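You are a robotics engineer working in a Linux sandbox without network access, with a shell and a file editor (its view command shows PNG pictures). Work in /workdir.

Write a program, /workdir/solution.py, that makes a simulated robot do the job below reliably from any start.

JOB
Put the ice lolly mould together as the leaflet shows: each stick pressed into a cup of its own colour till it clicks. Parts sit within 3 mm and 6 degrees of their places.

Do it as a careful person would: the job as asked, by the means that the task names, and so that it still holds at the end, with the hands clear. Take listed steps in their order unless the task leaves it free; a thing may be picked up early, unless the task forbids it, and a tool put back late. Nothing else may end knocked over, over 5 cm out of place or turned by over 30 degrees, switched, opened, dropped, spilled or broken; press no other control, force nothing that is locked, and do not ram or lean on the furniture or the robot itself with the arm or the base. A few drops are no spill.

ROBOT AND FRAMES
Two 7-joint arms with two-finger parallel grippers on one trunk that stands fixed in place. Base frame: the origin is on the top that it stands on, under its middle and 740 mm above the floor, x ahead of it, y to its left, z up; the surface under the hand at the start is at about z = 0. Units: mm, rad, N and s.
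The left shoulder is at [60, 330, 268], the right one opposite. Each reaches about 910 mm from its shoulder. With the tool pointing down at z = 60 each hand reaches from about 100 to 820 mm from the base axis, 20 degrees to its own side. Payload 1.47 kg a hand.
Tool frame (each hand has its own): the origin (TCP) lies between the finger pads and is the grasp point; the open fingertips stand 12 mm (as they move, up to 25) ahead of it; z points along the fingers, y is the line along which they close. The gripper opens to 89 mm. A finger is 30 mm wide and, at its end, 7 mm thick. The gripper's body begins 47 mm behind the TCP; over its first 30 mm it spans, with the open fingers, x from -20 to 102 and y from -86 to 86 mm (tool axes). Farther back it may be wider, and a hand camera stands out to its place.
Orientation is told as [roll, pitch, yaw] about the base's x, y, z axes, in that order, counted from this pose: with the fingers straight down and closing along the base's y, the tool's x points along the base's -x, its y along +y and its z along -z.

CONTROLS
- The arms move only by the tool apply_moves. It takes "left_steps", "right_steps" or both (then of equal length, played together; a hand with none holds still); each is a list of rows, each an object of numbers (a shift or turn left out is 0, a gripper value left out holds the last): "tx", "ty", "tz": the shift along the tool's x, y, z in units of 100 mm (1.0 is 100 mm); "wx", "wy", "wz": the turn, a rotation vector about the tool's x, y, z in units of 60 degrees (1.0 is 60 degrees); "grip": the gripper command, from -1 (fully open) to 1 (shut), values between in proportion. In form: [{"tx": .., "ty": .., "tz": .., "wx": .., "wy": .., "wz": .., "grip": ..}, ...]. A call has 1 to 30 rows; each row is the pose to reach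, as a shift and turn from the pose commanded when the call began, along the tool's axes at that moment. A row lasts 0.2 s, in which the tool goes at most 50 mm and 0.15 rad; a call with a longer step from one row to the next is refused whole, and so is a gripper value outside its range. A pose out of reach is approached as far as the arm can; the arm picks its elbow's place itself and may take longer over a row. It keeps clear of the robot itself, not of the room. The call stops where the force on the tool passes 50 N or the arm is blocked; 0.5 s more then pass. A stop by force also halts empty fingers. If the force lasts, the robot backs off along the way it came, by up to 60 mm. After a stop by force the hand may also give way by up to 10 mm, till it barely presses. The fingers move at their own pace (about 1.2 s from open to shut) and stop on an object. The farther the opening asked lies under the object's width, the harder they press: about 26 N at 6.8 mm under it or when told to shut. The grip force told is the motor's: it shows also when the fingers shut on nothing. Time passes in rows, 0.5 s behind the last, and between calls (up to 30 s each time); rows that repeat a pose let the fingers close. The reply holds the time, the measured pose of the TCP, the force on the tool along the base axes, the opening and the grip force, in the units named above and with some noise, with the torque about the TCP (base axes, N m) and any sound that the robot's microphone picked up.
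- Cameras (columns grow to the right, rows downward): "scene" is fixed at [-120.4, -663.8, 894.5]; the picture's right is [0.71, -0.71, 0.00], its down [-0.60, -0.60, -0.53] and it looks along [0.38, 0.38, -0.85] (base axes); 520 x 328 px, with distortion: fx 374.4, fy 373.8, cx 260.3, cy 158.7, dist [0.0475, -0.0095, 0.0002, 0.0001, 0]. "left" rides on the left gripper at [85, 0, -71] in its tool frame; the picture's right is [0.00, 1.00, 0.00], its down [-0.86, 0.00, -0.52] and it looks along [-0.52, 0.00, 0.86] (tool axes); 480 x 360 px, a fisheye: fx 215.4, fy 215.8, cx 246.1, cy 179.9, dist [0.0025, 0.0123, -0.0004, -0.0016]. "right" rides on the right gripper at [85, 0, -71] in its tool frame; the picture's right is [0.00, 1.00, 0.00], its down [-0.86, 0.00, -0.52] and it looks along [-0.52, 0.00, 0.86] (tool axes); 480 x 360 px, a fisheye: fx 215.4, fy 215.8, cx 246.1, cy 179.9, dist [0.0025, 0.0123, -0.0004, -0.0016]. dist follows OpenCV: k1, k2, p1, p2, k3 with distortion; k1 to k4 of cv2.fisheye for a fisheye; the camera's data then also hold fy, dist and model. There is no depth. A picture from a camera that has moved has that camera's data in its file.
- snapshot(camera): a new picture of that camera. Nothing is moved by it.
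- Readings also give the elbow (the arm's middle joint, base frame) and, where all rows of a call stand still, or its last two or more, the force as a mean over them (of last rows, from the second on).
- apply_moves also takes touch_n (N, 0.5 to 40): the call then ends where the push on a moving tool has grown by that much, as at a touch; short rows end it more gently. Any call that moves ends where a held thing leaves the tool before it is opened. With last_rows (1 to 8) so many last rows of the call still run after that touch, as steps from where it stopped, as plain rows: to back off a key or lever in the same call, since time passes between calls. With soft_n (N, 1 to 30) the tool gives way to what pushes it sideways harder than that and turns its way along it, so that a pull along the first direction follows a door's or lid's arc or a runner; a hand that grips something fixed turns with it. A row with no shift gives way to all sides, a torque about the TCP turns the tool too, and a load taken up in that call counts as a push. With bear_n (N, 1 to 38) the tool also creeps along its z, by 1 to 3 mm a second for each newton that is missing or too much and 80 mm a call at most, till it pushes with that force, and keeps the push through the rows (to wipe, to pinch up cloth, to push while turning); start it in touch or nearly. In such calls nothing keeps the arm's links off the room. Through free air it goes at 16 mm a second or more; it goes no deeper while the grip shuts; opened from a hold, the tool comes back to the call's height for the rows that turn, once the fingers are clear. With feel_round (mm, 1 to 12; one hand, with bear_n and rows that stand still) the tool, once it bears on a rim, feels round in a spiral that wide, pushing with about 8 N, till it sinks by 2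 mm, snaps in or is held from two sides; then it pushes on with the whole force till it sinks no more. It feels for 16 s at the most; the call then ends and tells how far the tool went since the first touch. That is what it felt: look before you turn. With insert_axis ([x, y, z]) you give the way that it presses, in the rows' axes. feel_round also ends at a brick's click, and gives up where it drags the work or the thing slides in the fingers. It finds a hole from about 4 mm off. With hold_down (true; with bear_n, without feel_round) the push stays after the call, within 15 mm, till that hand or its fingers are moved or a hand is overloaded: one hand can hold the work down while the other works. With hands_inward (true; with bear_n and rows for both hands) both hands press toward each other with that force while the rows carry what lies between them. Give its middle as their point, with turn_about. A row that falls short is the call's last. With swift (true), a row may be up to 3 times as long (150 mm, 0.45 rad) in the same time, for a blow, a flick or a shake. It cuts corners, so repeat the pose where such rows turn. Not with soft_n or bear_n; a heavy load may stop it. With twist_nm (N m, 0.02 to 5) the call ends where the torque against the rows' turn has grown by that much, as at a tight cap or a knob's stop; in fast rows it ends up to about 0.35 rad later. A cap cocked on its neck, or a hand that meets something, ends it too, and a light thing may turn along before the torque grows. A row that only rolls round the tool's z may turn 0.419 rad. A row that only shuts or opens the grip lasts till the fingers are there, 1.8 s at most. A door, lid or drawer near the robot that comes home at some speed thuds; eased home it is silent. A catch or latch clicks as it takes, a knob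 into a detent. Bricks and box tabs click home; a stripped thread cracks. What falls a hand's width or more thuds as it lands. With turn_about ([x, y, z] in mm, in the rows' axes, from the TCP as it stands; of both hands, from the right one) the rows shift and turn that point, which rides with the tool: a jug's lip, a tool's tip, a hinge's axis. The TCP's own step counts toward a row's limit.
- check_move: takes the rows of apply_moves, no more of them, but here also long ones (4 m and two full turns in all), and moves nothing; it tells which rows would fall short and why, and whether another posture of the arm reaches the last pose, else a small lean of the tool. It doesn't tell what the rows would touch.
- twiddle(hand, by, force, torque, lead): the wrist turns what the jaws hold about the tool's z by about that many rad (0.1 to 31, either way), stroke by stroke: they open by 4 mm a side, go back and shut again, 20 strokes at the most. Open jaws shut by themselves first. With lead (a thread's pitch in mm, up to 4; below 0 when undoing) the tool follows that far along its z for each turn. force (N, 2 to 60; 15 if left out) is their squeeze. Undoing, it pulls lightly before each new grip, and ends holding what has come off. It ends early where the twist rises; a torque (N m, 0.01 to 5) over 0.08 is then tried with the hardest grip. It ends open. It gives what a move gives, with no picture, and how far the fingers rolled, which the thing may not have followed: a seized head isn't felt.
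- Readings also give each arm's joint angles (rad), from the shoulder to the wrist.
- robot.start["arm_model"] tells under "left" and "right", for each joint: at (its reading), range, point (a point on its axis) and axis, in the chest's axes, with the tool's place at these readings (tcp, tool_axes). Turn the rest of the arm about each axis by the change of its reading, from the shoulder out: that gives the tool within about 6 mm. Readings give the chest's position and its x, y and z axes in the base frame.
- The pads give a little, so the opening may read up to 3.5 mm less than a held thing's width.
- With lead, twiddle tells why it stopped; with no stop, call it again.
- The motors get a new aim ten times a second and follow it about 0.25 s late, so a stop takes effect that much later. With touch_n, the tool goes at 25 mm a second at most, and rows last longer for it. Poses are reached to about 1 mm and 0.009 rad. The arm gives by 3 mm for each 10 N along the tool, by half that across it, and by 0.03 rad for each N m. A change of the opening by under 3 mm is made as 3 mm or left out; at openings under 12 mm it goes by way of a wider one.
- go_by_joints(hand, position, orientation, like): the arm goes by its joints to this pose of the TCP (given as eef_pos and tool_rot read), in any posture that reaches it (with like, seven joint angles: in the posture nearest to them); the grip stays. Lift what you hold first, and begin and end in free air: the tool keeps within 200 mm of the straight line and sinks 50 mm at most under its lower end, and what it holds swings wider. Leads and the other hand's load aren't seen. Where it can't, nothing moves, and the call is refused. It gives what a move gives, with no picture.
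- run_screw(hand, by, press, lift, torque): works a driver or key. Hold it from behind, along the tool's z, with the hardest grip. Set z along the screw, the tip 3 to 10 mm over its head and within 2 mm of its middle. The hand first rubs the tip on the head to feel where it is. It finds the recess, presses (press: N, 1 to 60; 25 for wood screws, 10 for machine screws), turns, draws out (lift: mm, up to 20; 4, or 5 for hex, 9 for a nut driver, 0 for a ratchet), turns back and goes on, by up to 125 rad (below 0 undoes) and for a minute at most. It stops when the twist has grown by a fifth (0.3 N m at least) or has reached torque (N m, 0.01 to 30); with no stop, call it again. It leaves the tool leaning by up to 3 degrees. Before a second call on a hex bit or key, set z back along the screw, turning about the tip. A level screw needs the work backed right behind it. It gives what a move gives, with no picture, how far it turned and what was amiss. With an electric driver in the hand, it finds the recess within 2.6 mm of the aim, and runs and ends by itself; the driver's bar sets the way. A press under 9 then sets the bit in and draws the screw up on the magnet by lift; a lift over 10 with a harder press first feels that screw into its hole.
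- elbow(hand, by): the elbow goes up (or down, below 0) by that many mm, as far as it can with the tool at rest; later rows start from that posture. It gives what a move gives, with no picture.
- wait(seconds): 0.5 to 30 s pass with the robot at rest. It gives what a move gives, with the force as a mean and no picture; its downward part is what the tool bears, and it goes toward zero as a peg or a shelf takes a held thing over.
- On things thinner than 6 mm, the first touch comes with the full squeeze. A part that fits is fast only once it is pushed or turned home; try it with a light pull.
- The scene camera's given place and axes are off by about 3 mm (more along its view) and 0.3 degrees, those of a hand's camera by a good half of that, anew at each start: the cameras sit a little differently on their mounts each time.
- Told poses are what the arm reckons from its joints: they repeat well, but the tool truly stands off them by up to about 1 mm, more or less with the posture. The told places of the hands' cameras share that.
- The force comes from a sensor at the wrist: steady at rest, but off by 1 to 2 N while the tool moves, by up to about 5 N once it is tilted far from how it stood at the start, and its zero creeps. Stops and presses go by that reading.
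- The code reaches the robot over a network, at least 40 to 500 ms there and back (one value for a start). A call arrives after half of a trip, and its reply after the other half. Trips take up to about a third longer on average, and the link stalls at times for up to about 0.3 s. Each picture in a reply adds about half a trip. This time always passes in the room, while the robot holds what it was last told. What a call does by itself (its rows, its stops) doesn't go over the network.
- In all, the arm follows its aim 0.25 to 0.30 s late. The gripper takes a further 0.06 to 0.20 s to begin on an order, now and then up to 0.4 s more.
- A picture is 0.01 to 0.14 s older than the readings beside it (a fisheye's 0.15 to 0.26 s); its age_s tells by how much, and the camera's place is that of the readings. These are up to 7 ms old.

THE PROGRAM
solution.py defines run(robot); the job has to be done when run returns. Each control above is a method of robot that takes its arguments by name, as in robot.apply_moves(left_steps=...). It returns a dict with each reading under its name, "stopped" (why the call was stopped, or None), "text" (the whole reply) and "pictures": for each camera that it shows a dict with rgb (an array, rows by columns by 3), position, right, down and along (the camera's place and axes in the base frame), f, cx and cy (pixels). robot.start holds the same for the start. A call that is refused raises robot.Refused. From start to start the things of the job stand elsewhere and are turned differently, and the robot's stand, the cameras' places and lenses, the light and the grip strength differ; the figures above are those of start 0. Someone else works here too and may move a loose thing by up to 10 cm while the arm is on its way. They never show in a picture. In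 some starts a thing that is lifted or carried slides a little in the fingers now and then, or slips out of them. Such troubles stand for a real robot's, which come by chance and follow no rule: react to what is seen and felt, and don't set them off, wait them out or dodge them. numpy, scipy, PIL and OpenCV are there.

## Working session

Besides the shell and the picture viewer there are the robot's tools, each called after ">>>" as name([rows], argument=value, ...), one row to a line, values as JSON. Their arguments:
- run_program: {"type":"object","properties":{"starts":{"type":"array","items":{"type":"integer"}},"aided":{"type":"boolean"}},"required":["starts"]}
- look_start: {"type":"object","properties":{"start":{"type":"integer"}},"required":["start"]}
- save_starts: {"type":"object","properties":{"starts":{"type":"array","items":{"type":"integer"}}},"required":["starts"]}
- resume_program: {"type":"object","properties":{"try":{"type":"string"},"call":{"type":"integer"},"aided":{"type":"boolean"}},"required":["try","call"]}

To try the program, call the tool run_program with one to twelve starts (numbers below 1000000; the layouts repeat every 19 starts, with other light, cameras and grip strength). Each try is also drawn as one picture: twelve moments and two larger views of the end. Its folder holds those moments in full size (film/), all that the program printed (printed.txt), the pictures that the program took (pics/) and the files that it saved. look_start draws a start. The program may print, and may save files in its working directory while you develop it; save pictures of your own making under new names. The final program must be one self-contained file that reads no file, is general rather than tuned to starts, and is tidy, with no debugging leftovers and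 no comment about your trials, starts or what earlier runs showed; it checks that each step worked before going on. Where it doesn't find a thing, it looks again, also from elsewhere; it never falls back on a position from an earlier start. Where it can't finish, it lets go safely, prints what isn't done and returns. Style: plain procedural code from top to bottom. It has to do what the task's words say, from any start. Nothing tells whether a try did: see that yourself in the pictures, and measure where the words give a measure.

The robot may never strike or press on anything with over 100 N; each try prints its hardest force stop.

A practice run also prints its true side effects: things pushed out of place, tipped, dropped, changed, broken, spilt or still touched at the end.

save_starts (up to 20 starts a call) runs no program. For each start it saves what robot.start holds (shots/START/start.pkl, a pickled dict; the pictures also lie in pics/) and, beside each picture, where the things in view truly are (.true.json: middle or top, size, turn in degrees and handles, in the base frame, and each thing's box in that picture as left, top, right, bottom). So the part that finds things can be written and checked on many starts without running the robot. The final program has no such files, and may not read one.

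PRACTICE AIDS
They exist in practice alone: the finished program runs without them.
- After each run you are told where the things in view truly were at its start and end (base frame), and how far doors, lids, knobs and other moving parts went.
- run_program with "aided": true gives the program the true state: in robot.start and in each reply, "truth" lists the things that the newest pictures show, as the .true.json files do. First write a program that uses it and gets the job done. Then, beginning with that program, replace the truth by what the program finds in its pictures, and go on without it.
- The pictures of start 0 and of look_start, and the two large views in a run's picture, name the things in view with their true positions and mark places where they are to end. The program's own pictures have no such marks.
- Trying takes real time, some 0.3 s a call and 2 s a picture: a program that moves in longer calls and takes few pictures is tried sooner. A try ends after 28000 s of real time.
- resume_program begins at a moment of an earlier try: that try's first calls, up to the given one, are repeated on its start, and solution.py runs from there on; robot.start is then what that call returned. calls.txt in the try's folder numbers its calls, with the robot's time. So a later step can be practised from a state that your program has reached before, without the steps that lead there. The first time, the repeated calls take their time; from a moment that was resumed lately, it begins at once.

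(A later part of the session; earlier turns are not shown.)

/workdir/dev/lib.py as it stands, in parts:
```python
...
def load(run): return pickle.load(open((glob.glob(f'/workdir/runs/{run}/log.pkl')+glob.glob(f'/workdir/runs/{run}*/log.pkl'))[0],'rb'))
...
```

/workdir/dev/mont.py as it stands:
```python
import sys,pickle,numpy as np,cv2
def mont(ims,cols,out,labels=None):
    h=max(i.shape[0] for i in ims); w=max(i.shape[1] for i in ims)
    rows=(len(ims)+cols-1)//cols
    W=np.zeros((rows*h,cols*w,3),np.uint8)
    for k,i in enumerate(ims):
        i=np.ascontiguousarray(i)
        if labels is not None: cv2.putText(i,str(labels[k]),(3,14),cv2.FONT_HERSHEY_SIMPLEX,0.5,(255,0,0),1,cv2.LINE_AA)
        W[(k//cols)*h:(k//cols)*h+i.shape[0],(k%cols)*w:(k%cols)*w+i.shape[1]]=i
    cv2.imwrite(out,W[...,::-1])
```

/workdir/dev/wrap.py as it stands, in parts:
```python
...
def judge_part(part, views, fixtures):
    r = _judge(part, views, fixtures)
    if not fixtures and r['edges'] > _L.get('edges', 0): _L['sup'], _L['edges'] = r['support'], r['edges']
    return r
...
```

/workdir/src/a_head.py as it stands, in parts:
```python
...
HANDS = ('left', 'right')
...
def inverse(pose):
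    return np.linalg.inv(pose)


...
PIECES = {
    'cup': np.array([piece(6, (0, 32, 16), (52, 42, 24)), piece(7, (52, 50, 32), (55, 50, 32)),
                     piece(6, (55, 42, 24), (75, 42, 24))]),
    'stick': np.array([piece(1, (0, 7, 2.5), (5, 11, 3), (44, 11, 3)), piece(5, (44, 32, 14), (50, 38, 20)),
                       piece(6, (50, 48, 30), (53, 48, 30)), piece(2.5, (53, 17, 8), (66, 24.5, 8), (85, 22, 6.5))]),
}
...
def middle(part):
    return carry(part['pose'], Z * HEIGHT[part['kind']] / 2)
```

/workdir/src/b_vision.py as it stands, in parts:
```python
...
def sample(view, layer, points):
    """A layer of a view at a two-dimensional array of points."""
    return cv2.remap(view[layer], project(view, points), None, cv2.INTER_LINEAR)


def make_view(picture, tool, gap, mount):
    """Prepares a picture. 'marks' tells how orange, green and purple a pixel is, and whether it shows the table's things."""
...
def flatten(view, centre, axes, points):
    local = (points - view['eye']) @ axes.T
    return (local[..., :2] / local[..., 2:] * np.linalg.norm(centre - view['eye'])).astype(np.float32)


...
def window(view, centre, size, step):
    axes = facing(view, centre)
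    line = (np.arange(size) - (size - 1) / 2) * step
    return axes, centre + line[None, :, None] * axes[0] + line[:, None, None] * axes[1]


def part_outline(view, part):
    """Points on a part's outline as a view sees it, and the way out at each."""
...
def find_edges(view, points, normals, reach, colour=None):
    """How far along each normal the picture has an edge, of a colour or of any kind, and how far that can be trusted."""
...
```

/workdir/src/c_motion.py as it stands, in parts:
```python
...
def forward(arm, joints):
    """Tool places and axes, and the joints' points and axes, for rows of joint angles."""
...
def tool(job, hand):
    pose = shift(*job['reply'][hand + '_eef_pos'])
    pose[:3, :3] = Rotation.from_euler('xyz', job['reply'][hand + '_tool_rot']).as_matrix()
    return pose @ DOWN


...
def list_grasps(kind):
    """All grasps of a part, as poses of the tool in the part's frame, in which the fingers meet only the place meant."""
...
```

```bash
cd /workdir; ls runs/008_start1; cut -c1-260 runs/008_start1/log.txt | head -150
```

```text
calls.txt
film
film.png
log.txt
pics
printed.txt
rec.pkl
solution.py
   0.0 c0   survey 0
  20.8 c23    check: right hand would fall short: row 4, 5 (row 4: the arm would meet the robot's body; short by 38.0 mm and 0.105 rad; another posture of the arm reaches the last pose)
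  40.6 c34    check: right hand would fall short: row 2, 3, 4, 5, 6 (row 2: joint 2, 7 at its end (1 is at the shoulder); short by 52.0 mm and 0.0 rad; another posture of the arm reaches the last pose)
  40.6 c35    check: right hand would fall short: row 16 (row 16: the arm would meet the robot's body; short by 7.0 mm and 1.379 rad; another posture of the arm reaches the last pose)
  42.4 c37    go_by_joints ['right'] [230.0, -640.0, 300.0] like [-1.1, -0.4, -0.0, 2.3, -0.0, 1.3, 0.5] q [-1.0, -0.4, -0.0, 2.2, -0.0, 1.3, 0.5]
  48.0 c40    check: left hand would fall short: row 7, 8 (row 7: joint 1, 7 at its end (1 is at the shoulder); short by 13.0 mm and 0.035 rad; another posture of the arm reaches the last pose)
  56.4 c45    check: left hand would fall short: row 4 (row 4: the arm would meet the robot's body; short by 6.0 mm and 0.14 rad; another posture of the arm reaches the last pose)
  69.9 c52  survey -> rack [265.4, -191.7] y-17.7 ERR[-0.6, 0.3] 0.3 stand [265.7, -447.3] y84.9 ERR[-23.3, 7.7] -0.1 leaflet [446.0, -148.0] y-95.0 plan [1, 0, 2, 2, 0, 1] loose 12 unsure [] mounts [[0.9, 0.3, 4.4], [-0.2, 0.3, 1.7]]
  69.9 c52  fill cup 0 green S0
  84.1 c58    look_closely -> left [313.0, -32.0, 45.0] views 2 P13 loose 12 gr-cup[313.0, -32.0, 41.0] t1 y89 sup0.59 sc954 ERR[-0.4, -1.1, -4.6] dt1 dy2 S1
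  84.1 c58    pick_up left cost 0.3 w24 z[0.0, 0.0, -1.0] tip[0.0, 0.0, 60.0] spare 22
  92.8 c64      close_on -> True gap 24.1 off [0.2, -0.5, -0.1]
  95.6 c67      see_held -> left gr-cup[312.0, -33.0, 136.0] t1 y87 sup0.87 sc46 ERR[-0.4, -1.6, 0.4] dt1 dy-0 w24 z[0.01, 0.0, -1.0] tip[0.1, -0.4, 57.4] gap 24.1 P15 S2
 100.0 c70    see_held -> left gr-cup[219.0, -142.0, 115.0] t0 y163 sup0.89 sc47 ERR[1.6, -0.6, 0.8] dt0 dy-0 w24 z[0.02, -0.0, -1.0] tip[0.6, -0.2, 56.9] gap 24.1 P16 S3
 104.1 c73    stop: stopped in row 5 (left hand): the force on the tool changed by as much  [([216.4, -142.5, 91.0], [0.1, 0.2, 0.9])]
 105.9 c73    press_in -> True off [-0.1, -0.5, 1.3] F [0.1, 0.2, 0.9] rack [265.9, -191.5] y-17.7 ERR[-0.1, 0.5] 0.3
 110.1 c76  fill -> seated
 110.1 c76  fill cup 1 orange S4
 117.3 c82    look_closely -> left [385.0, -44.0, 39.0] views 2 P18 loose 11 or-cup[385.0, -44.0, 35.0] t3 y140 sup0.79 sc1577 ERR[-0.8, -0.2, -2.9] dt3 dy0 S5
 117.3 c82    pick_up left cost 0.3 w24 z[0.0, 0.0, -1.0] tip[0.0, 0.0, 60.0] spare 22
 125.2 c88      close_on -> True gap 24.1 off [-0.1, -0.4, -0.4]
 128.1 c91      see_held -> left or-cup[387.0, -45.0, 129.0] t1 y139 sup0.78 sc41 ERR[0.6, -0.5, 0.9] dt1 dy-1 w24 z[0.02, -0.01, -1.0] tip[0.6, -0.3, 57.8] gap 24.1 P20 S6
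 131.0 c94    see_held -> left or-cup[274.0, -160.0, 115.0] t0 y163 sup0.88 sc45 ERR[0.9, -0.4, -0.2] dt0 dy-1 w24 z[0.02, -0.01, -1.0] tip[0.5, -0.3, 58.6] gap 24.1 P21 S7
 135.1 c97    stop: stopped in row 5 (left hand): the force on the tool changed by as much  [([274.5, -162.0, 91.5], [-0.1, -0.2, 0.9])]
 137.1 c97    press_in -> True off [-0.3, -1.0, 0.0] F [-0.1, -0.2, 0.9] rack [265.1, -191.4] y-17.5 ERR[0.1, -0.4] -0.5
 141.2 c100 fill -> seated
 141.2 c100 fill cup 2 purple S8
 148.2 c106   look_closely -> left [240.0, -1.0, 46.0] views 2 P23 loose 10 pu-cup[240.0, -1.0, 39.0] t4 y114 sup0.74 sc1275 ERR[-0.0, -0.0, -6.6] dt4 dy-0 S9
 148.2 c106   pick_up left cost 0.4 w24 z[0.0, 0.0, -1.0] tip[0.0, 0.0, 60.0] spare 22
 157.2 c112     close_on -> True gap 24.1 off [1.4, 0.4, -1.7]
 159.9 c115     see_held -> left pu-cup[239.0, -2.0, 136.0] t2 y113 sup0.89 sc47 ERR[0.1, -1.7, 0.9] dt0 dy0 w24 z[0.04, 0.01, -1.0] tip[-1.0, -0.2, 55.6] gap 24.1 P25 S10
 163.7 c118   see_held -> left pu-cup[332.0, -180.0, 114.0] t0 y162 sup0.92 sc44 ERR[0.6, -1.3, -0.1] dt0 dy-0 w24 z[0.05, 0.0, -1.0] tip[-1.1, -0.3, 55.5] gap 24.1 P26 S11
 167.8 c121   stop: stopped in row 5 (left hand): the force on the tool changed by as much  [([336.7, -180.2, 89.0], [0.2, 0.3, 0.4])]
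 169.8 c121   press_in -> True off [0.3, -0.9, 0.6] F [0.2, 0.3, 0.4] rack [265.4, -191.2] y-17.3 ERR[0.4, -0.2] -0.3
 173.9 c124 fill -> seated
 173.9 c124 fill cup 3 purple S12
 181.1 c130   look_closely -> left [322.0, 113.0, 44.0] views 2 P28 loose 9 pu-cup[323.0, 113.0, 43.0] t2 y87 sup0.62 sc1034 ERR[0.6, 0.7, -2.8] dt2 dy-0 S13
 181.1 c130   pick_up left cost 0.4 w24 z[0.0, 0.0, -1.0] tip[0.0, 0.0, 60.0] spare 22
 190.5 c136     close_on -> True gap 24.1 off [0.5, -0.2, -0.0]
 193.2 c139     see_held -> left pu-cup[322.0, 112.0, 135.0] t1 y87 sup0.92 sc50 ERR[0.0, -0.9, -0.8] dt1 dy-1 w24 z[0.03, -0.01, -1.0] tip[0.1, -0.1, 59.0] gap 24.1 P30 S14
 193.2 c140   check: left hand would fall short: row 5, 6 (row 5: the arm would meet the other arm; short by 11.0 mm and 0.035 rad; another posture of the arm reaches the last pose)
 193.2 c141   check: left hand would fall short: row 11, 12, 13, 14, 15, 16 (row 11: joint 1, 7 at its end (1 is at the shoulder); short by 28.0 mm and 0.401 rad; another posture of the arm reaches the last pose)
 195.0 c143   go_by_joints ['left'] [197.0, -204.0, 300.0] like [1.3, 0.4, 0.0, 1.9, 0.0, 0.9, 1.0] q [1.2, 0.3, 0.1, 1.5, -0.0, 1.4, 1.0]
 198.1 c144   check: left hand would fall short: row 1, 2 (row 1: the arm would meet the other arm; short by 133.0 mm and 0.0 rad; another posture of the arm reaches the last pose)
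 198.1 c144   travel -> FAILED left [197.0, -204.0, 162.0] z[-0.02, 0.02, -1.0]
 198.1 c145   see_held -> left pu-cup[197.0, -204.0, 255.0] t0 y163 sup0.91 sc47 ERR[1.0, -1.2, 0.8] dt-1 dy-0 w24 z[0.04, -0.01, -1.0] tip[1.0, -0.2, 57.3] gap 24.1 P31 S15
 198.1 c145   seat_held -> OUT OF REACH
 198.1 c146   check: left hand would fall short: row 5, 6, 7, 8, 9, 10 (row 5: the arm would meet the other arm; short by 2.0 mm and 0.087 rad; another posture of the arm reaches the last pose)
 198.1 c147   check: left hand would fall short: row 1, 2, 3, 4, 5, 6, 7, 8, 9, 10 (row 1: the arm would meet the other arm; short by 7.0 mm and 0.367 rad; another posture of the arm reaches the last pose)
 199.6 c149   REFUSED go_by_joints it found no way there; nothing moved
 199.6 c149   travel -> FAILED left [197.0, -203.0, 160.0] z[0.03, -0.02, -1.0]
 199.6 c150   see_held -> left pu-cup[198.0, -204.0, 256.0] t0 y162 sup0.88 sc48 ERR[1.5, -1.0, 0.9] dt-1 dy-1 w24 z[0.03, -0.0, -1.0] tip[1.2, -0.4, 57.4] gap 24.1 P32 S16
 199.6 c150   seat_held -> OUT OF REACH
 199.6 c150   hand_over w41 z[0.0, 1.0, -0.0] tip[0.0, 8.0, 31.0] S17
 209.6 c157     see_held -> left pu-cup[240.0, -81.0, 213.0] t26 y126 sup0.84 sc63 ERR[-0.5, -1.3, 0.2] dt1 dy-0 w24 z[0.03, -0.01, -1.0] tip[-0.1, -0.9, 58.6] gap 24.1 P34 S18
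 214.8 c161     close_on -> True gap 24.1 off [-0.0, 0.1, -0.5]
 221.4 c166     see_held -> right pu-cup[241.0, -82.0, 213.0] t26 y126 sup0.62 sc19 ERR[0.8, -2.4, 0.3] dt1 dy-0 w23 z[1.0, 0.0, 0.01] tip[10.7, -0.0, 31.7] gap 24.1 P35 S19
 221.4 c166   hand_over w24 z[0.0, 0.0, -1.0] tip[0.0, 0.0, 60.0] S20
 231.8 c173     see_held -> right pu-cup[241.0, -79.0, 214.0] t22 y124 sup0.71 sc41 ERR[-0.3, 0.6, -0.1] dt-3 dy-0 w23 z[1.0, 0.0, -0.05] tip[8.4, 0.3, 29.9] gap 24.1 P37 S21
 237.2 c177     close_on -> True gap 24.1 off [-0.8, -0.5, -0.2]
 243.5 c182     see_held -> left pu-cup[241.0, -80.0, 214.0] t25 y123 sup0.92 sc49 ERR[-0.5, -0.4, 1.2] dt1 dy-1 w24 z[0.05, 0.01, -1.0] tip[0.8, -0.4, 60.4] gap 24.1 P38 S22
 243.5 c182   hand_over w41 z[0.0, -1.0, 0.0] tip[0.0, -8.0, 31.0] S23
 252.0 c189     see_held -> left pu-cup[241.0, -82.0, 213.0] t27 y125 sup0.83 sc64 ERR[-0.3, -1.5, -0.1] dt1 dy0 w24 z[0.06, 0.0, -1.0] tip[-0.1, -0.8, 60.8] gap 24.1 P40 S24
 257.5 c193     close_on -> True gap 24.1 off [0.0, -0.1, -0.5]
 264.2 c198     see_held -> right pu-cup[241.0, -83.0, 213.0] t27 y125 sup0.60 sc19 ERR[0.4, -1.3, -0.4] dt1 dy0 w23 z[1.0, -0.0, 0.01] tip[10.5, 0.0, 31.7] gap 24.1 P41 S25
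 264.2 c198   hand_over w24 z[0.0, 0.0, -1.0] tip[0.0, 0.0, 60.0] S26
 274.6 c205     see_held -> right pu-cup[240.0, -79.0, 213.0] t20 y124 sup0.74 sc44 ERR[-1.2, 0.7, 0.4] dt-4 dy0 w23 z[1.0, 0.01, -0.08] tip[7.8, 0.5, 29.5] gap 24.1 P43 S27
 280.1 c209     close_on -> True gap 24.1 off [0.3, 0.2, 0.1]
 286.4 c214     see_held -> left pu-cup[240.0, -81.0, 213.0] t24 y124 sup0.91 sc49 ERR[0.2, -0.9, 0.2] dt-0 dy-0 w24 z[0.07, -0.0, -1.0] tip[-0.2, -0.3, 60.4] gap 24.1 P44 S28
 286.4 c214   hand_over w41 z[0.0, 1.0, -0.0] tip[0.0, 8.0, 31.0] S29
 294.9 c221     see_held -> left pu-cup[241.0, -81.0, 213.0] t27 y125 sup0.88 sc68 ERR[-0.5, -0.5, -0.3] dt0 dy0 w24 z[0.08, -0.0, -1.0] tip[-0.9, -0.8, 61.0] gap 24.1 P46 S30
 300.5 c225     close_on -> True gap 24.1 off [0.4, -0.2, -0.5]
 306.9 c230     see_held -> right pu-cup[241.0, -83.0, 213.0] t29 y126 sup0.58 sc18 ERR[0.2, -1.5, -0.4] dt2 dy1 w23 z[1.0, -0.0, 0.02] tip[10.8, 0.0, 31.4] gap 24.1 P47 S31
 306.9 c230   put_down PUT DOWN
 306.9 c231     check: right hand would fall short: row 6, 7, 8, 9 (row 6: the arm would meet the robot's body; short by 14.0 mm and 0.105 rad; another posture of the arm reaches the last pose)
 316.9 c235     stop: stopped in row 15 (right hand): the force on the tool changed by as mu  [([320.3, 199.9, 40.5], [-0.5, -0.2, 0.4])]
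 325.0 c238   put_down -> [320. 200.   0.]
 325.0 c238 fill -> DROPPED
 325.0 c238 survey 1
 350.6 c261 survey -> rack [265.9, -190.8] y-17.5 ERR[0.9, 0.2] -0.5 stand [287.3, -456.8] y87.0 ERR[-1.7, -1.8] 2.0 leaflet [446.0, -148.0] y-95.0 plan [1, 0, 2, 2, 0, 1] loose 9 unsure [] mounts [[0.9, 0.3, 4.4], [-0.2, 0.3, 1.7]]
 350.6 c261 fill cup 4 orange S32
 366.0 c269   look_closely -> left [318.0, 39.0, 44.0] views 2 P55 loose 9 or-cup[316.0, 39.0, 44.0] t1 y86 sup0.67 sc1193 ERR[-1.6, -1.0, -2.2] dt1 dy-1 S33
 366.0 c269   pick_up left cost 0.3 w24 z[0.0, 0.0, -1.0] tip[0.0, 0.0, 60.0] spare 22
 375.4 c275     close_on -> True gap 24.1 off [0.5, -0.1, -0.3]
 378.2 c278     see_held -> left or-cup[317.0, 38.0, 138.0] t1 y87 sup0.92 sc46 ERR[-0.2, -2.2, 2.6] dt-0 dy-0 w24 z[-0.0, 0.0, -1.0] tip[-0.1, -0.1, 58.0] gap 24.1 P57 S34
 383.2 c281   see_held -> left or-cup[256.0, -220.0, 114.0] t1 y162 sup0.83 sc40 ERR[1.2, -1.2, 1.3] dt1 dy-1 w24 z[0.0, 0.01, -1.0] tip[-0.5, -0.2, 58.2] gap 24.1 P58 S35
 387.4 c284   stop: stopped in row 5 (left hand): the force on the tool changed by as much  [([256.5, -222.2, 93.1], [0.1, 0.6, 1.7])]
 389.1 c284   press_in -> True off [0.6, -0.8, 2.0] F [0.1, 0.6, 1.7] rack [264.8, -191.1] y-17.5 ERR[-0.2, -0.1] -0.5
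 393.3 c287 fill -> seated
 393.3 c287 fill cup 5 green S36
 400.4 c293   look_closely -> left [232.0, 66.0, 44.0] views 2 P60 loose 8 gr-cup[233.0, 66.0, 42.0] t1 y-5 sup0.80 sc1505 ERR[-0.4, -0.4, -3.8] dt1 dy-0 S37
 400.4 c293   pick_up left cost 0.5 w24 z[0.0, 0.0, -1.0] tip[0.0, 0.0, 60.0] spare 22
 408.3 c299     close_on -> True gap 24.1 off [-0.2, 0.4, -0.2]
 411.1 c302     see_held -> left gr-cup[234.0, 65.0, 136.0] t2 y-6 sup0.90 sc46 ERR[1.0, -0.7, -0.1] dt1 dy-0 w24 z[-0.01, -0.01, -1.0] tip[-1.1, 0.5, 57.7] gap 24.1 P62 S38
 414.7 c305   see_held -> left gr-cup[314.0, -241.0, 116.0] t1 y-18 sup0.82 sc44 ERR[1.1, -0.5, 0.8] dt-0 dy-1 w24 z[-0.02, -0.0, -1.0] tip[-1.2, 0.5, 56.9] gap 24.1 P63 S39
 418.8 c308   stop: stopped in row 5 (left hand): the force on the tool changed by as much  [([311.7, -240.0, 90.6], [0.0, 0.6, 1.8])]
 420.7 c308   press_in -> True off [-0.4, -0.7, 0.8] F [0.0, 0.6, 1.8] rack [263.4, -190.5] y-17.8 ERR[0.4, 0.5] -0.8
 424.8 c311 fill -> seated
 424.8 c311 fill cup 3 purple S40
 432.6 c317   look_closely -> left [325.0, 200.0, 20.0] views 2 P65 loose 7 pu-cup[325.0, 199.0, 24.0] t82 y-29 sup0.78 sc1691 ERR[0.5, -1.1, 1.4] dt1 dy-29 S41
 432.6 c317   pick_up left cost 5.3 w24 z[0.71, 0.0, -0.71] tip[4.9, 0.0, 68.5] spare 22
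 436.1 c320   pick_up -> MOVED
 436.1 c320 fill -> MOVED
 436.1 c320 fill cup 3 purple S42
 445.3 c326   look_closely -> left [325.0, 199.0, 24.0] views 2 P68 loose 7 pu-cup[324.0, 200.0, 26.0] t82 y-35 sup0.74 sc1587 ERR[0.4, -0.4, 3.1] dt1 dy-35 S43
 445.3 c326   pick_up left cost 5.3 w24 z[0.71, 0.0, -0.71] tip[4.9, 0.0, 68.5] spare 22
 455.9 c332     close_on -> True gap 24.8 off [0.3, 0.2, -1.3]
 458.6 c335     see_held -> left pu-cup[325.0, 199.0, 113.0] t79 y-27 sup0.91 sc44 ERR[2.4, -1.8, 0.1] dt-3 dy-1 w24 z[0.7, -0.0, -0.72] tip[1.6, -0.4, 68.4] gap 24.8 P70 S44
 463.0 c338   see_held -> left pu-cup[195.0, -202.0, 115.0] t1 y-17 sup0.85 sc44 ERR[0.1, -2.2, 1.6] dt-3 dy-1 w24 z[0.69, -0.01, -0.72] tip[1.7, -0.7, 68.7] gap 24.8 P71 S45
 464.1 c340   stop: stopped in row 5 (left hand): the force on the tool changed by as much  [([178.5, -196.9, 148.4], [0.7, -0.1, 2.8])]
 465.8 c340   press_in -> False off [0.4, 0.3, 53.6] F [0.7, -0.1, 2.8] rack [261.8, -189.8] y-17.7 ERR[-0.2, 0.2] 0.3
 466.9 c342   see_held -> left pu-cup[194.0, -201.0, 117.0] t0 y-17 sup0.90 sc46 ERR[0.6, -1.5, 2.5] dt-5 dy-0 w24 z[0.68, -0.01, -0.73] tip[2.1, -0.8, 67.7] gap 24.8 P72 S46
 468.0 c344   stop: stopped in row 6 (left hand): the force on the tool changed by as much  [([178.4, -199.6, 148.0], [0.9, 0.1, 2.8])]
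 469.8 c344   press_in -> False off [-0.4, -1.2, 54.1] F [0.9, 0.1, 2.8] rack [261.9, -190.7] y-17.7 ERR[-0.1, -0.7] 0.3
 470.8 c346   see_held -> left pu-cup[194.0, -204.0, 115.0] t1 y-18 sup0.80 sc35 ERR[2.5, -1.1, 3.6] dt-7 dy1 w24 z[0.69, -0.02, -0.72] tip[-0.1, -0.4, 68.4] gap 24.1 P73 S47
 471.9 c348   stop: stopped in row 6 (left hand): the force on the tool changed by as much  [([177.3, -197.9, 148.0], [0.8, 0.2, 3.0])]
 473.7 c348   press_in -> False off [-0.2, -0.3, 53.7] F [0.8, 0.2, 3.0] rack [262.8, -191.3] y-17.7 ERR[0.8, -1.3] -0.7
 474.7 c350   see_held -> left pu-cup[194.0, -203.0, 116.0] t1 y-18 sup0.79 sc33 ERR[2.2, -1.0, 3.5] dt-6 dy1 w24 z[0.69, -0.02, -0.73] tip[-0.1, -0.2, 68.7] gap 24.1 P74 S48
 475.8 c352   stop: stopped in row 5 (left hand): the force on the tool changed by as much  [([178.5, -197.0, 147.7], [0.9, -0.1, 2.8])]
 477.5 c352   press_in -> False off [0.9, 0.3, 52.9] F [0.9, -0.1, 2.8] rack [262.7, -190.9] y-17.4 ERR[0.7, 0.1] -0.4
 478.6 c353   seat_held -> STUCK
 478.6 c353   put_down PUT DOWN
 492.8 c360   put_down -> [320.  80.   0.]
 492.8 c360 fill -> DROPPED
 492.8 c360 survey 2
 511.1 c380 survey -> rack [261.8, -192.0] y-17.6 ERR[-0.2, -1.0] -0.6 stand [287.4, -457.1] y85.6 ERR[-1.6, -2.1] 0.6 leaflet [446.0, -148.0] y-95.0 plan [1, 0, 2, 2, 0, 1] loose 7 unsure [] mounts [[0.9, 0.3, 4.4], [-0.2, 0.3, 1.7]]
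 511.1 c380 fill stick 0 green S49
 526.0 c386   look_closely -> right [335.0, -388.0, 54.0] views 2 P82 loose 7 gr-stick[335.0, -386.0, 54.0] t0 y85 sup0.81 sc403 ERR[-0.1, 0.5, -1.1] dt0 dy-0 S50
 526.0 c386   pick_up right cost 1.3 w8 z[0.0, 0.0, -1.0] tip[0.0, 0.0, 61.0] spare 22
 526.0 c387     check: right hand would fall short: row 2, 3, 4, 5, 6 (row 2: joint 2, 7 at its end (1 is at the shoulder); short by 13.0 mm and 0.105 rad; another posture of the arm reaches the last pose)
 537.9 c391   pick_up -> MOVED
 537.9 c391 fill -> MOVED
 537.9 c391 fill stick 1 orange S51
 553.1 c399   look_closely -> left [254.0, -381.0, 55.0] views 2 P85 loose 7 or-stick[254.0, -380.0, 55.0] t1 y85 sup0.95 sc834 ERR[-0.8, -0.1, -0.4] dt1 dy0 S52
 553.1 c399   pick_up left cost 1.8 w8 z[-0.26, 0.0, -0.97] tip[-2.8, 0.0, 61.4] spare 22
 564.3 c405     close_on -> True gap 7.9 off [-0.2, 0.7, 0.5]
 567.2 c408     see_held -> left or-stick[254.0, -380.0, 142.0] t6 y85 sup0.80 sc23 ERR[-0.4, -0.5, -2.6] dt6 dy-0 w8 z[-0.19, 0.0, -0.98] tip[-4.8, -0.2, 61.2] gap 7.9 P87 S53
 571.6 c411   see_held -> left or-stick[271.0, -159.0, 137.0] t0 y162 sup0.48 sc11 ERR[0.2, 0.0, -2.6] dt-5 dy-1 w8 z[-0.19, 0.0, -0.98] tip[-4.8, -0.2, 61.2] gap 7.9 P88 S54
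 575.6 c414   stop: stopped in row 8 (left hand): the force on the tool changed by as much snap [([272.5, -160.5, 117.9], [0.4, -0.4, 2.7])]
 578.2 c414   press_in -> True off [1.1, -0.1, -0.5] F [0.4, -0.4, 2.7] rack [261.9, -191.2] y-17.3 ERR[-0.1, -0.2] -0.3
 582.4 c417 fill -> seated
 582.4 c417 fill stick 2 purple S55
 597.1 c425   look_closely -> right [329.0, -459.0, 54.0] views 2 P90 loose 6 pu-stick[328.0, -459.0, 54.0] t1 y86 sup0.97 sc455 ERR[-0.4, -0.5, -0.9] dt1 dy1 S56
 597.1 c425   pick_up right cost 0.7 w8 z[0.0, 0.0, -1.0] tip[0.0, 0.0, 61.0] spare 22
 600.5 c428   pick_up -> MOVED
 600.5 c428 fill -> MOVED
 600.5 c428 fill stick 0 green S57
 610.0 c434   look_closely -> right [334.0, -387.0, 54.0] views 2 P93 loose 6 gr-cup[332.0, -388.0, 36.0] t6 y84 sup0.72 sc209 ERR[19.6, -147.6, -10.1] dt6 dy-79 S58
 610.0 c434 fill -> MOVED
 610.0 c434 fill stick 2 purple S59
```

```bash
cd /workdir; cut -c1-230 runs/008_start2/log.txt | awk '$1>330' | grep -v 'pick_up left cost 0' | head -120
```

```text
 334.1 c206   look_closely -> left [256.0, 112.0, 45.0] views 2 P42 loose 7 gr-cup[257.0, 111.0, 43.0] t2 y29 sup0.78 sc1271 ERR[0.8, -1.0, -3.0] dt2 dy1 S25
 342.8 c212     close_on -> True gap 24.0 off [-0.3, 0.4, 0.4]
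 345.8 c215     see_held -> left gr-cup[257.0, 111.0, 136.0] t1 y29 sup0.87 sc45 ERR[1.4, 0.1, -0.2] dt0 dy1 w24 z[0.0, -0.01, -1.0] tip[-1.2, 0.2, 57.4] gap 24.0 P44 S26
 345.8 c216   check: left hand would fall short: row 7, 8, 9, 10 (row 7: the arm would meet the robot's body; short by 33.0 mm and 0.332 rad; another posture of the arm reaches the last pose)
 354.5 c220   see_held -> left gr-cup[228.0, -163.0, 115.0] t0 y-171 sup0.78 sc35 ERR[-0.1, -0.3, 0.5] dt-1 dy1 w24 z[0.0, -0.02, -1.0] tip[-0.7, -0.0, 57.0] gap 24.0 P45 S27
 359.0 c223   stop: stopped in row 5 (left hand): the force on the tool changed by as much  [([226.3, -164.2, 90.8], [0.0, 0.2, 0.7])]
 360.9 c223   press_in -> True off [0.3, -0.1, 0.9] F [0.0, 0.2, 0.7] rack [291.3, -186.4] y-171.6 ERR[1.3, -0.4] 0.4
 365.3 c226 fill -> seated
 365.3 c226 fill stick 0 green S28
 381.3 c234   look_closely -> right [374.0, -373.0, 23.0] views 2 P47 loose 6 gr-stick[374.0, -372.0, 21.0] t115 y3 sup0.85 sc1506 ERR[0.0, -0.4, -1.4] dt1 dy0 S29
 381.3 c234   pick_up right cost 7.4 w11 z[0.0, -0.87, 0.5] tip[0.0, -7.8, 25.5] spare 22
 391.8 c240     close_on -> True gap 10.8 off [0.4, 0.1, -0.3]
 394.7 c243     see_held -> right gr-stick[373.0, -371.0, 109.0] t125 y3 sup0.85 sc76 ERR[-0.8, 0.7, -0.7] dt-0 dy1 w11 z[-0.01, -0.77, 0.64] tip[-0.2, -7.7, 27.1] gap 11.2 P49 S30
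 394.7 c243   hand_over w8 z[0.0, 0.0, -1.0] tip[0.0, 0.0, 61.0] S31
 394.7 c244     check: right hand would fall short: row 7, 8, 9, 10, 11 (row 7: joint 7 at its end (1 is at the shoulder); short by 15.0 mm and 0.122 rad; another posture of the arm reaches the last pose)
 408.6 c248     check: left hand would fall short: row 3, 4, 5, 6, 7, 8, 9 (row 3: joint 2, 7 at its end (1 is at the shoulder); short by 30.0 mm and 0.384 rad; another posture of the arm reaches the last pose)
 418.6 c254     see_held -> right gr-stick[302.0, 57.0, 229.0] t64 y-180 sup0.71 sc62 ERR[0.5, 0.3, -0.1] dt-1 dy-1 w11 z[-0.02, -0.77, 0.63] tip[0.8, -8.7, 26.5] gap 11.2 P51 S32
 425.6 c258     close_on -> True gap 8.0 off [1.3, -0.1, 0.2]
 432.8 c263     see_held -> left gr-stick[301.0, 57.0, 229.0] t65 y-179 sup0.74 sc32 ERR[-0.2, 0.1, -0.3] dt-0 dy1 w8 z[0.01, 0.0, -1.0] tip[-1.7, 0.3, 61.1] gap 8.0 P52 S33
 440.2 c267   see_held -> left gr-stick[349.0, -221.0, 133.0] t32 y9 sup0.48 sc31 ERR[-10.2, -2.7, -4.4] dt32 dy1 w8 z[0.53, 0.02, -0.85] tip[-4.0, -0.4, 67.0] gap 8.0 P53 S34
 440.2 c267   seat_held -> MOVED
 443.4 c270   see_held -> left gr-stick[358.0, -208.0, 138.0] t4 y8 sup0.43 sc25 ERR[-5.8, -1.1, -8.8] dt-28 dy2 w8 z[0.47, 0.03, -0.88] tip[-3.1, -0.7, 66.7] gap 8.0 P54 S35
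 444.8 c272   stop: stopped in row 11 (left hand): the force on the tool changed by as muc  [([343.8, -212.4, 136.2], [0.8, 0.1, 1.3])]
 448.0 c272   press_in -> False off [0.7, 0.1, 14.7] F [0.8, 0.1, 1.3] rack [291.5, -186.5] y-171.5 ERR[0.5, -0.5] -0.5
 449.6 c274   see_held -> left gr-stick[358.0, -208.0, 138.0] t2 y8 sup0.43 sc24 ERR[-6.0, -0.3, -7.5] dt-26 dy1 w8 z[0.44, 0.03, -0.9] tip[-2.7, -0.7, 66.1] gap 8.0 P55 S36
 451.0 c276   stop: stopped in row 11 (left hand): the force on the tool changed by as muc  [([346.0, -214.3, 137.7], [0.4, 0.0, 0.9])]
 454.2 c276   press_in -> False off [0.6, -0.3, 16.4] F [0.4, 0.0, 0.9] rack [293.3, -186.4] y-173.2 ERR[12.3, 0.6] -0.2
 455.8 c278   see_held -> left gr-stick[359.0, -210.0, 139.0] t0 y7 sup0.45 sc26 ERR[-6.5, -0.4, -6.4] dt-26 dy1 w8 z[0.44, 0.03, -0.9] tip[-2.3, -0.8, 65.1] gap 8.0 P56 S37
 457.1 c280   stop: stopped in row 11 (left hand): the force on the tool changed by as muc  [([347.0, -215.0, 141.0], [0.5, 0.3, 1.1])]
 460.2 c280   press_in -> False off [0.1, -0.5, 20.7] F [0.5, 0.3, 1.1] rack [294.5, -186.7] y-173.4 ERR[13.5, 0.3] -0.4
 461.5 c282   see_held -> left gr-stick[359.0, -212.0, 138.0] t2 y6 sup0.44 sc24 ERR[-7.1, -0.5, -3.5] dt-22 dy0 w8 z[0.41, 0.03, -0.91] tip[-0.7, -0.6, 65.3] gap 8.0 P57 S38
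 462.9 c284   stop: stopped in row 11 (left hand): the force on the tool changed by as muc  [([350.1, -214.4, 142.6], [0.4, 0.0, 0.7])]
 465.8 c284   press_in -> False off [0.1, -0.2, 21.8] F [0.4, 0.0, 0.7] rack [295.4, -186.8] y-173.6 ERR[13.4, 0.2] 0.4
 467.2 c285   seat_held -> STUCK
 467.2 c285   put_down PUT DOWN
 470.7 c288     stop: stopped in row 13 (left hand): the force on the tool changed by as muc  [([319.8, 78.9, 99.7], [0.1, 0.5, 0.9])]
 478.4 c291   put_down -> [320.  80.   0.]
 478.4 c291 fill -> DROPPED
 478.4 c291 survey 1
 500.1 c311 survey -> rack [282.6, -188.7] y-173.6 ERR[0.6, -0.7] 0.4 stand [282.5, -455.6] y90.0 ERR[0.5, -0.6] -0.0 leaflet [454.0, -168.0] y-90.0 plan [1, 0, 2, 2, 0, 1] loose 6 unsure [] mounts [[0.7, 1.0, 1.7], [0.1, 1.3, 3.6
 500.1 c311 fill stick 1 orange S39
 514.2 c317   look_closely -> right [186.0, -436.0, 17.0] views 2 P65 loose 6 or-stick[185.0, -435.0, 15.0] t112 y-94 sup0.86 sc1600 ERR[0.3, 0.9, -2.9] dt1 dy-1 S40
 514.2 c317   pick_up right cost 10.0 w11 z[0.0, -0.97, 0.26] tip[0.0, -8.7, 23.3] spare 22
 523.7 c323     close_on -> True gap 10.8 off [-0.5, -0.1, -0.6]
 526.7 c326     see_held -> right or-stick[186.0, -435.0, 107.0] t110 y-94 sup0.83 sc72 ERR[0.4, -0.3, -1.2] dt-0 dy-1 w11 z[0.0, -0.97, 0.22] tip[0.1, -8.0, 22.7] gap 10.8 P67 S41
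 526.7 c326   hand_over w8 z[0.0, 0.0, -1.0] tip[0.0, 0.0, 61.0] S42
 546.1 c335     see_held -> right or-stick[302.0, 58.0, 223.0] t51 y179 sup0.74 sc58 ERR[0.2, -0.2, 0.2] dt-1 dy-1 w11 z[0.03, -0.98, 0.22] tip[1.0, -8.6, 22.6] gap 10.8 P69 S43
 552.6 c339     close_on -> True gap 8.0 off [0.3, 0.3, 0.2]
 555.7 c342     check: right hand would fall short: row 7 (row 7: joint 5 at its end (1 is at the shoulder); short by 63.0 mm and 0.105 rad; another posture of the arm reaches the last pose)
 555.7 c343     check: right hand would fall short: row 11, 12, 13, 14, 15 (row 11: joint 3, 5, 7 at its end (1 is at the shoulder); short by 26.0 mm and 0.332 rad; another posture of the arm reaches the last pose)
 557.2 c345     go_by_joints ['right'] [230.0, -640.0, 300.0] like [-1.1, -0.4, -0.0, 2.3, -0.0, 1.3, -2.1] q [-1.0, -0.4, -0.1, 2.2, -0.0, 1.3, -2.1]
 564.4 c348     see_held -> left or-stick[301.0, 57.0, 222.0] t51 y179 sup0.82 sc31 ERR[-0.7, -0.7, -0.7] dt-0 dy0 w8 z[-0.01, 0.01, -1.0] tip[-0.8, 0.2, 61.6] gap 8.0 P70 S44
 567.8 c351   see_held -> left or-stick[285.0, -220.0, 137.0] t0 y-174 sup0.47 sc20 ERR[-0.5, -0.5, -2.2] dt-1 dy0 w8 z[-0.02, 0.01, -1.0] tip[-1.2, -0.0, 62.5] gap 8.0 P71 S45
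 569.2 c353   stop: stopped in row 11 (left hand): the force on the tool changed by as muc  [([286.7, -219.8, 139.3], [0.2, 0.2, 0.3])]
 572.2 c353   press_in -> False off [-0.4, -0.4, 19.1] F [0.2, 0.2, 0.3] rack [282.8, -188.0] y-173.6 ERR[0.8, -0.0] 0.4
 573.6 c355   see_held -> left or-stick[285.0, -220.0, 138.0] t1 y-173 sup0.33 sc18 ERR[0.3, 0.3, -1.9] dt0 dy1 w8 z[-0.04, 0.01, -1.0] tip[-0.7, -0.0, 62.6] gap 8.0 P72 S46
 578.1 c358   sound: None snap [([287.3, -221.2, 118.3], [-0.2, 3.0, 13.7])]
 580.7 c358   press_in -> True off [0.9, -1.3, -2.0] F [-0.2, 3.0, 13.7] rack [283.0, -188.4] y-173.6 ERR[1.0, -0.4] 0.4
 585.5 c361 fill -> seated
 585.5 c361 fill stick 2 purple S47
 599.2 c369   look_closely -> right [341.0, -443.0, 54.0] views 2 P74 loose 5 pu-stick[341.0, -443.0, 54.0] t3 y1 sup0.97 sc896 ERR[-0.3, -0.6, -0.1] dt-0 dy-0 S48
 599.2 c369   pick_up right cost 2.0 w8 z[0.0, 0.0, -1.0] tip[0.0, 0.0, 61.0] spare 22
 609.4 c375     close_on -> True gap 8.0 off [0.5, 0.0, 0.5]
 612.3 c378     see_held -> right pu-stick[339.0, -442.0, 143.0] t3 y1 sup0.92 sc32 ERR[-0.7, 0.2, -1.1] dt0 dy-0 w8 z[0.01, -0.01, -1.0] tip[0.6, 0.2, 61.8] gap 8.0 P76 S49
 615.7 c381   see_held -> right pu-stick[225.0, -228.0, 136.0] t2 y7 sup0.58 sc18 ERR[-1.2, -0.0, -2.0] dt2 dy-0 w8 z[0.04, -0.01, -1.0] tip[0.7, 0.3, 62.6] gap 8.0 P77 S50
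 620.5 c384   sound: None snap [([226.3, -227.8, 118.4], [-3.0, -2.8, 14.0])]
 622.9 c384   press_in -> True off [0.9, 0.3, -1.9] F [-3.0, -2.8, 14.0] rack [283.8, -189.9] y-173.6 ERR[0.8, 0.1] 0.4
 627.8 c387 fill -> seated
 627.8 c387 fill stick 0 green S51
 639.1 c393   look_closely -> right [177.0, -509.0, 18.0] views 2 P79 loose 4 gr-stick[177.0, -509.0, 16.0] t111 y164 sup0.80 sc940 ERR[0.0, -0.0, -1.7] dt-0 dy-0 S52
 639.1 c393   pick_up right cost 8.1 w11 z[0.0, -0.71, 0.71] tip[0.0, -6.4, 27.4] spare 22
 639.1 c394     check: right hand would fall short: row 5, 6, 7, 8, 9, 10, 11 (row 5: joint 2, 7 at its end (1 is at the shoulder); short by 10.0 mm and 0.384 rad; another posture of the arm reaches the last pose)
 654.4 c401     close_on -> True gap 10.8 off [-0.4, -0.3, 1.1]
 657.4 c404     see_held -> right gr-stick[177.0, -508.0, 106.0] t112 y164 sup0.96 sc8 ERR[0.4, 0.8, -1.8] dt2 dy0 w11 z[0.0, -0.71, 0.71] tip[0.0, -6.4, 27.4] gap 10.8 P81 S53
 657.4 c404   hand_over w8 z[0.0, 0.0, -1.0] tip[0.0, 0.0, 61.0] S54
 671.6 c411     see_held -> right gr-stick[298.0, 55.0, 226.0] t67 y178 sup0.82 sc34 ERR[-0.3, -2.0, -0.9] dt1 dy-2 w11 z[0.04, -0.72, 0.69] tip[-0.1, -7.7, 30.2] gap 10.8 P83 S55
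 677.7 c415     close_on -> True gap 8.0 off [0.5, -0.1, 0.5]
 684.9 c420     see_held -> left gr-stick[297.0, 55.0, 226.0] t66 y180 sup0.84 sc35 ERR[-1.3, -1.6, -1.2] dt0 dy-0 w8 z[0.03, -0.0, -1.0] tip[-2.1, 0.1, 60.3] gap 8.0 P84 S56
 692.3 c424   see_held -> left gr-stick[349.0, -214.0, 139.0] t0 y7 sup0.39 sc19 ERR[2.2, -0.5, -1.0] dt0 dy1 w8 z[0.03, -0.0, -1.0] tip[-2.1, 0.1, 60.3] gap 8.0 P85 S57
 693.7 c426   stop: stopped in row 11 (left hand): the force on the tool changed by as muc  [([348.9, -214.9, 137.8], [0.5, 0.4, 0.1])]
 696.7 c426   press_in -> False off [0.8, -0.1, 19.8] F [0.5, 0.4, 0.1] rack [285.6, -189.9] y-173.4 ERR[1.6, -0.9] -0.4
 698.1 c428   see_held -> left gr-stick[351.0, -215.0, 138.0] t0 y6 sup0.37 sc14 ERR[2.2, 0.3, -1.1] dt0 dy0 w8 z[0.03, -0.0, -1.0] tip[-2.1, 0.1, 60.3] gap 8.0 P86 S58
 702.5 c431   sound: None snap [([348.1, -217.2, 116.6], [-2.7, 3.6, 14.8])]
 705.0 c431   press_in -> True off [-0.0, -1.7, -1.4] F [-2.7, 3.6, 14.8] rack [285.7, -190.5] y-173.6 ERR[1.7, -0.5] 0.4
 709.9 c434 fill -> seated
 709.9 c434 fill stick 3 purple S59
 723.6 c442   look_closely -> right [242.0, -455.0, 53.0] views 2 P88 loose 3 pu-stick[241.0, -455.0, 55.0] t1 y91 sup0.94 sc798 ERR[-0.7, -0.1, -0.2] dt1 dy1 S60
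 723.6 c442   pick_up right cost 1.5 w8 z[0.0, 0.0, -1.0] tip[0.0, 0.0, 61.0] spare 22
 727.4 c445   pick_up -> MOVED
 727.4 c445 fill -> MOVED
 727.4 c445 fill stick 4 orange S61
 736.9 c451   look_closely -> right [282.0, -542.0, 26.0] views 2 P91 loose 3 or-stick[281.0, -542.0, 24.0] t111 y153 sup0.81 sc1115 ERR[0.4, -0.2, -2.0] dt-0 dy-0 S62
 736.9 c451 fill -> BLOCKED
 736.9 c451 fill stick 5 green S63
 749.4 c457   look_closely -> right [452.0, 62.0, 18.0] views 2 P93 loose 3 gr-stick[452.0, 63.0, 16.0] t111 y-112 sup0.84 sc1419 ERR[0.8, -0.1, -2.3] dt0 dy0 S64
 749.4 c457   pick_up right cost 7.6 w48 z[0.0, -0.97, 0.26] tip[0.0, -3.9, 52.5] spare 22
 749.4 c458     check: right hand would fall short: row 4, 5, 6, 7, 8 (row 4: joint 7 at its end (1 is at the shoulder); short by 17.0 mm and 0.244 rad; another posture of the arm reaches the last pose)
 766.0 c465     close_on -> True gap 48.0 off [-0.1, 0.0, -0.4]
 768.9 c468     see_held -> right gr-stick[453.0, 62.0, 106.0] t110 y-112 sup0.92 sc87 ERR[1.9, -1.1, -1.9] dt-1 dy-0 w48 z[-0.0, -0.96, 0.27] tip[0.0, -1.8, 52.8] gap 48.0 P95 S65
 768.9 c468   hand_over w8 z[0.0, 0.0, -1.0] tip[0.0, 0.0, 61.0] S66
 785.8 c476     see_held -> right gr-stick[300.0, 47.0, 214.0] t53 y-179 sup0.79 sc65 ERR[-0.2, -0.1, 0.4] dt-0 dy1 w48 z[-0.02, -0.96, 0.27] tip[0.4, -3.9, 51.6] gap 48.0 P97 S67
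 792.0 c480     close_on -> True gap 8.0 off [-0.0, -0.1, 0.6]
 799.4 c485     see_held -> left gr-stick[300.0, 46.0, 214.0] t53 y-178 sup0.80 sc33 ERR[-0.2, -1.2, -0.5] dt0 dy1 w8 z[0.03, 0.0, -1.0] tip[-0.6, 0.2, 61.8] gap 8.0 P98 S68
 803.0 c488   see_held -> left gr-stick[220.0, -166.0, 136.0] t0 y-174 sup0.56 sc20 ERR[-0.1, -0.5, -3.1] dt-2 dy0 w8 z[0.03, -0.01, -1.0] tip[-1.2, 0.5, 63.2] gap 8.0 P99 S69
 804.3 c490   stop: stopped in row 11 (left hand): the force on the tool changed by as muc  [([222.2, -165.9, 139.1], [0.3, -0.1, 0.1])]
 807.4 c490   press_in -> False off [-0.3, -0.2, 18.2] F [0.3, -0.1, 0.1] rack [285.6, -190.7] y-174.1 ERR[1.6, 0.3] -0.1
 808.8 c492   see_held -> left gr-stick[220.0, -165.0, 137.0] t0 y-174 sup0.29 sc15 ERR[-0.4, -0.1, -2.6] dt-2 dy1 w8 z[0.03, -0.01, -1.0] tip[-1.2, 0.5, 63.2] gap 8.0 P100 S70
 813.1 c495   sound: None snap [([221.7, -167.7, 118.2], [-1.7, 1.6, 12.7])]
 815.7 c495   press_in -> True off [-0.4, -2.0, -2.7] F [-1.7, 1.6, 12.7] rack [285.1, -190.8] y-174.2 ERR[1.1, 0.2] -0.2
 820.6 c498 fill -> seated
 820.6 c498 fill stick 3 purple S71
 834.3 c506   look_closely -> right [241.0, -455.0, 55.0] views 2 P102 loose 2 pu-stick[241.0, -455.0, 55.0] t3 y90 sup0.98 sc631 ERR[-1.0, -0.4, -0.4] dt3 dy-0 S72
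 834.3 c506   pick_up right cost 1.2 w8 z[0.0, 0.0, -1.0] tip[0.0, 0.0, 61.0] spare 22
 843.4 c512     close_on -> True gap 8.0 off [-0.5, -0.2, -0.4]
 846.4 c515     see_held -> right pu-stick[241.0, -455.0, 143.0] t1 y90 sup0.89 sc35 ERR[0.5, -0.3, -0.7] dt0 dy-0 w8 z[0.0, 0.0, -1.0] tip[-0.3, 0.1, 61.8] gap 8.0 P104 S73
 851.0 c518   see_held -> right pu-stick[344.0, -153.0, 138.0] t2 y6 sup0.60 sc17 ERR[-1.0, 0.5, -2.1] dt1 dy-0 w8 z[0.04, -0.01, -1.0] tip[-0.1, 0.3, 62.9] gap 8.0 P105 S74
 855.1 c521   stop: stopped in row 8 (right hand): the force on the tool changed by as muc  [([343.8, -153.9, 123.7], [-0.4, 0.1, 0.5])]
 857.4 c522   stop: stopped in row 6 (right hand): the force on the tool changed by as muc  [([346.2, -152.1, 123.5], [-1.0, -0.6, 1.9])]
 859.6 c522   press_in -> False off [2.6, 1.6, 2.9] F [-1.0, -0.6, 1.9] rack [286.6, -192.7] y-173.6 ERR[1.6, -0.7] 0.4
 861.2 c524   see_held -> right pu-stick[348.0, -152.0, 137.0] t1 y6 sup0.62 sc19 ERR[-2.5, 0.2, -1.9] dt-3 dy0 w8 z[0.06, -0.01, -1.0] tip[-0.5, 0.4, 63.2] gap 8.0 P106 S75
```

```bash
cd /workdir/dev; cat >> lib.py <<'E'
from mont import mont
def rec(run):
    r=pickle.load(open(glob.glob(f'/workdir/runs/{run}/rec.pkl')[0],'rb'))
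    for s in r['snaps']: s['pic']['rgb']=cv2.imdecode(s['pic']['rgb'],1)
    return r
def vw(r,i,mounts=None):
    s=r['snaps'][i]; mounts=mounts or r['states'][-1]['job']['mounts']
    v=make_view(s['pic'],s['tool'],s['gap'],mounts[s['hand']]); v['rgb']=s['pic']['rgb']; return v
def zoom(view,c,parts=(),size=130,px=450,fix={}):
    c=np.array(c,float); ax,P=window(view,c,px,size/px)
    view=dict(view); im=np.ascontiguousarray(sample(view,'rgb',P)); fr=sample(view,'marks',P)[...,3]
    im[(cv2.dilate(fr,np.ones((3,3)))>0.02)&(fr<=0.02)]=(255,0,0)
    for p in parts:
        pts,n=part_outline(view,p); o,tr=find_edges(view,pts,n,2.5,p['colour'])
        for q,t in zip(flatten(view,c,ax,pts)*px/size+px/2,tr): cv2.circle(im,(int(q[0]),int(q[1])),1,(0,255,255) if t>.5 else (255,0,255),-1)
    return im[::-1,::-1]
def jobof(r,i):
    st=r['states'][i]; job=dict(st['job'],reply=st['reply']); arms=job['arms']; chest=arms['left']['chest']
    job['trunk']=trunk_points(arms) if 'trunk_points' in globals() else None; job['grasps']={k:list_grasps(k) for k in PIECES}; return job
def heldpart(job):
    h=job['held']; return dict(h['part'],pose=tool(job,h['hand'])@inverse(h['grasp']['pose']))
E
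cat > t11.py <<'E'
from lib import *
r=rec('008_start1'); ims=[];lab=[]
def st(i): return dict(r['states'][i]['job'],reply=r['states'][i]['reply'])
for S,P in ((3,16),(19,35),(44,70),(46,72),(53,87),(54,88)):
    j=st(S); p=heldpart(j); ims.append(zoom(vw(r,P),middle(p),[p])); lab.append(P)
for S,P,c in ((41,66,(325,200,20)),(50,83,(335,-388,54)),(56,91,(329,-459,54)),(58,92,(335,-388,54)),(58,93,(335,-388,54)),(52,86,(254,-381,55))):
    j=st(S); p=min(j['loose'],key=lambda p:np.linalg.norm(middle(p)-c)); v=vw(r,P); ims.append(zoom(v,c,[p])); q=judge_part(p,[v],j['fixtures']); lab.append(f"{P} {q['score']:.0f} {q['support']:.2f}")
mont(ims,4,'../v/m.png',lab)
j=st(15)
for h in HANDS:
    q=np.array([j['reply'][h+'_joint angles']]); print(h,q, forward(j['arms'][h],q)[2].round())
E
python t11.py
```

```text
left [[ 1.232  0.276  0.094  1.485 -0.002  1.405  1.03 ]] [[[  60.  330.  268.]
  [  60.  330.  268.]
  [  87.  255.  550.]
  [  99.  206.  536.]
  [ 185. -135.  548.]
  [ 185. -135.  548.]
  [ 201. -207.  449.]]]
right [[-1.021 -0.428 -0.04   2.307 -0.016  1.257  0.511]] [[[  60. -330.  268.]
  [  60. -330.  268.]
  [  -3. -226.  535.]
  [  20. -268.  556.]
  [ 192. -573.  526.]
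  [ 192. -573.  526.]
  [ 230. -639.  430.]]]
```

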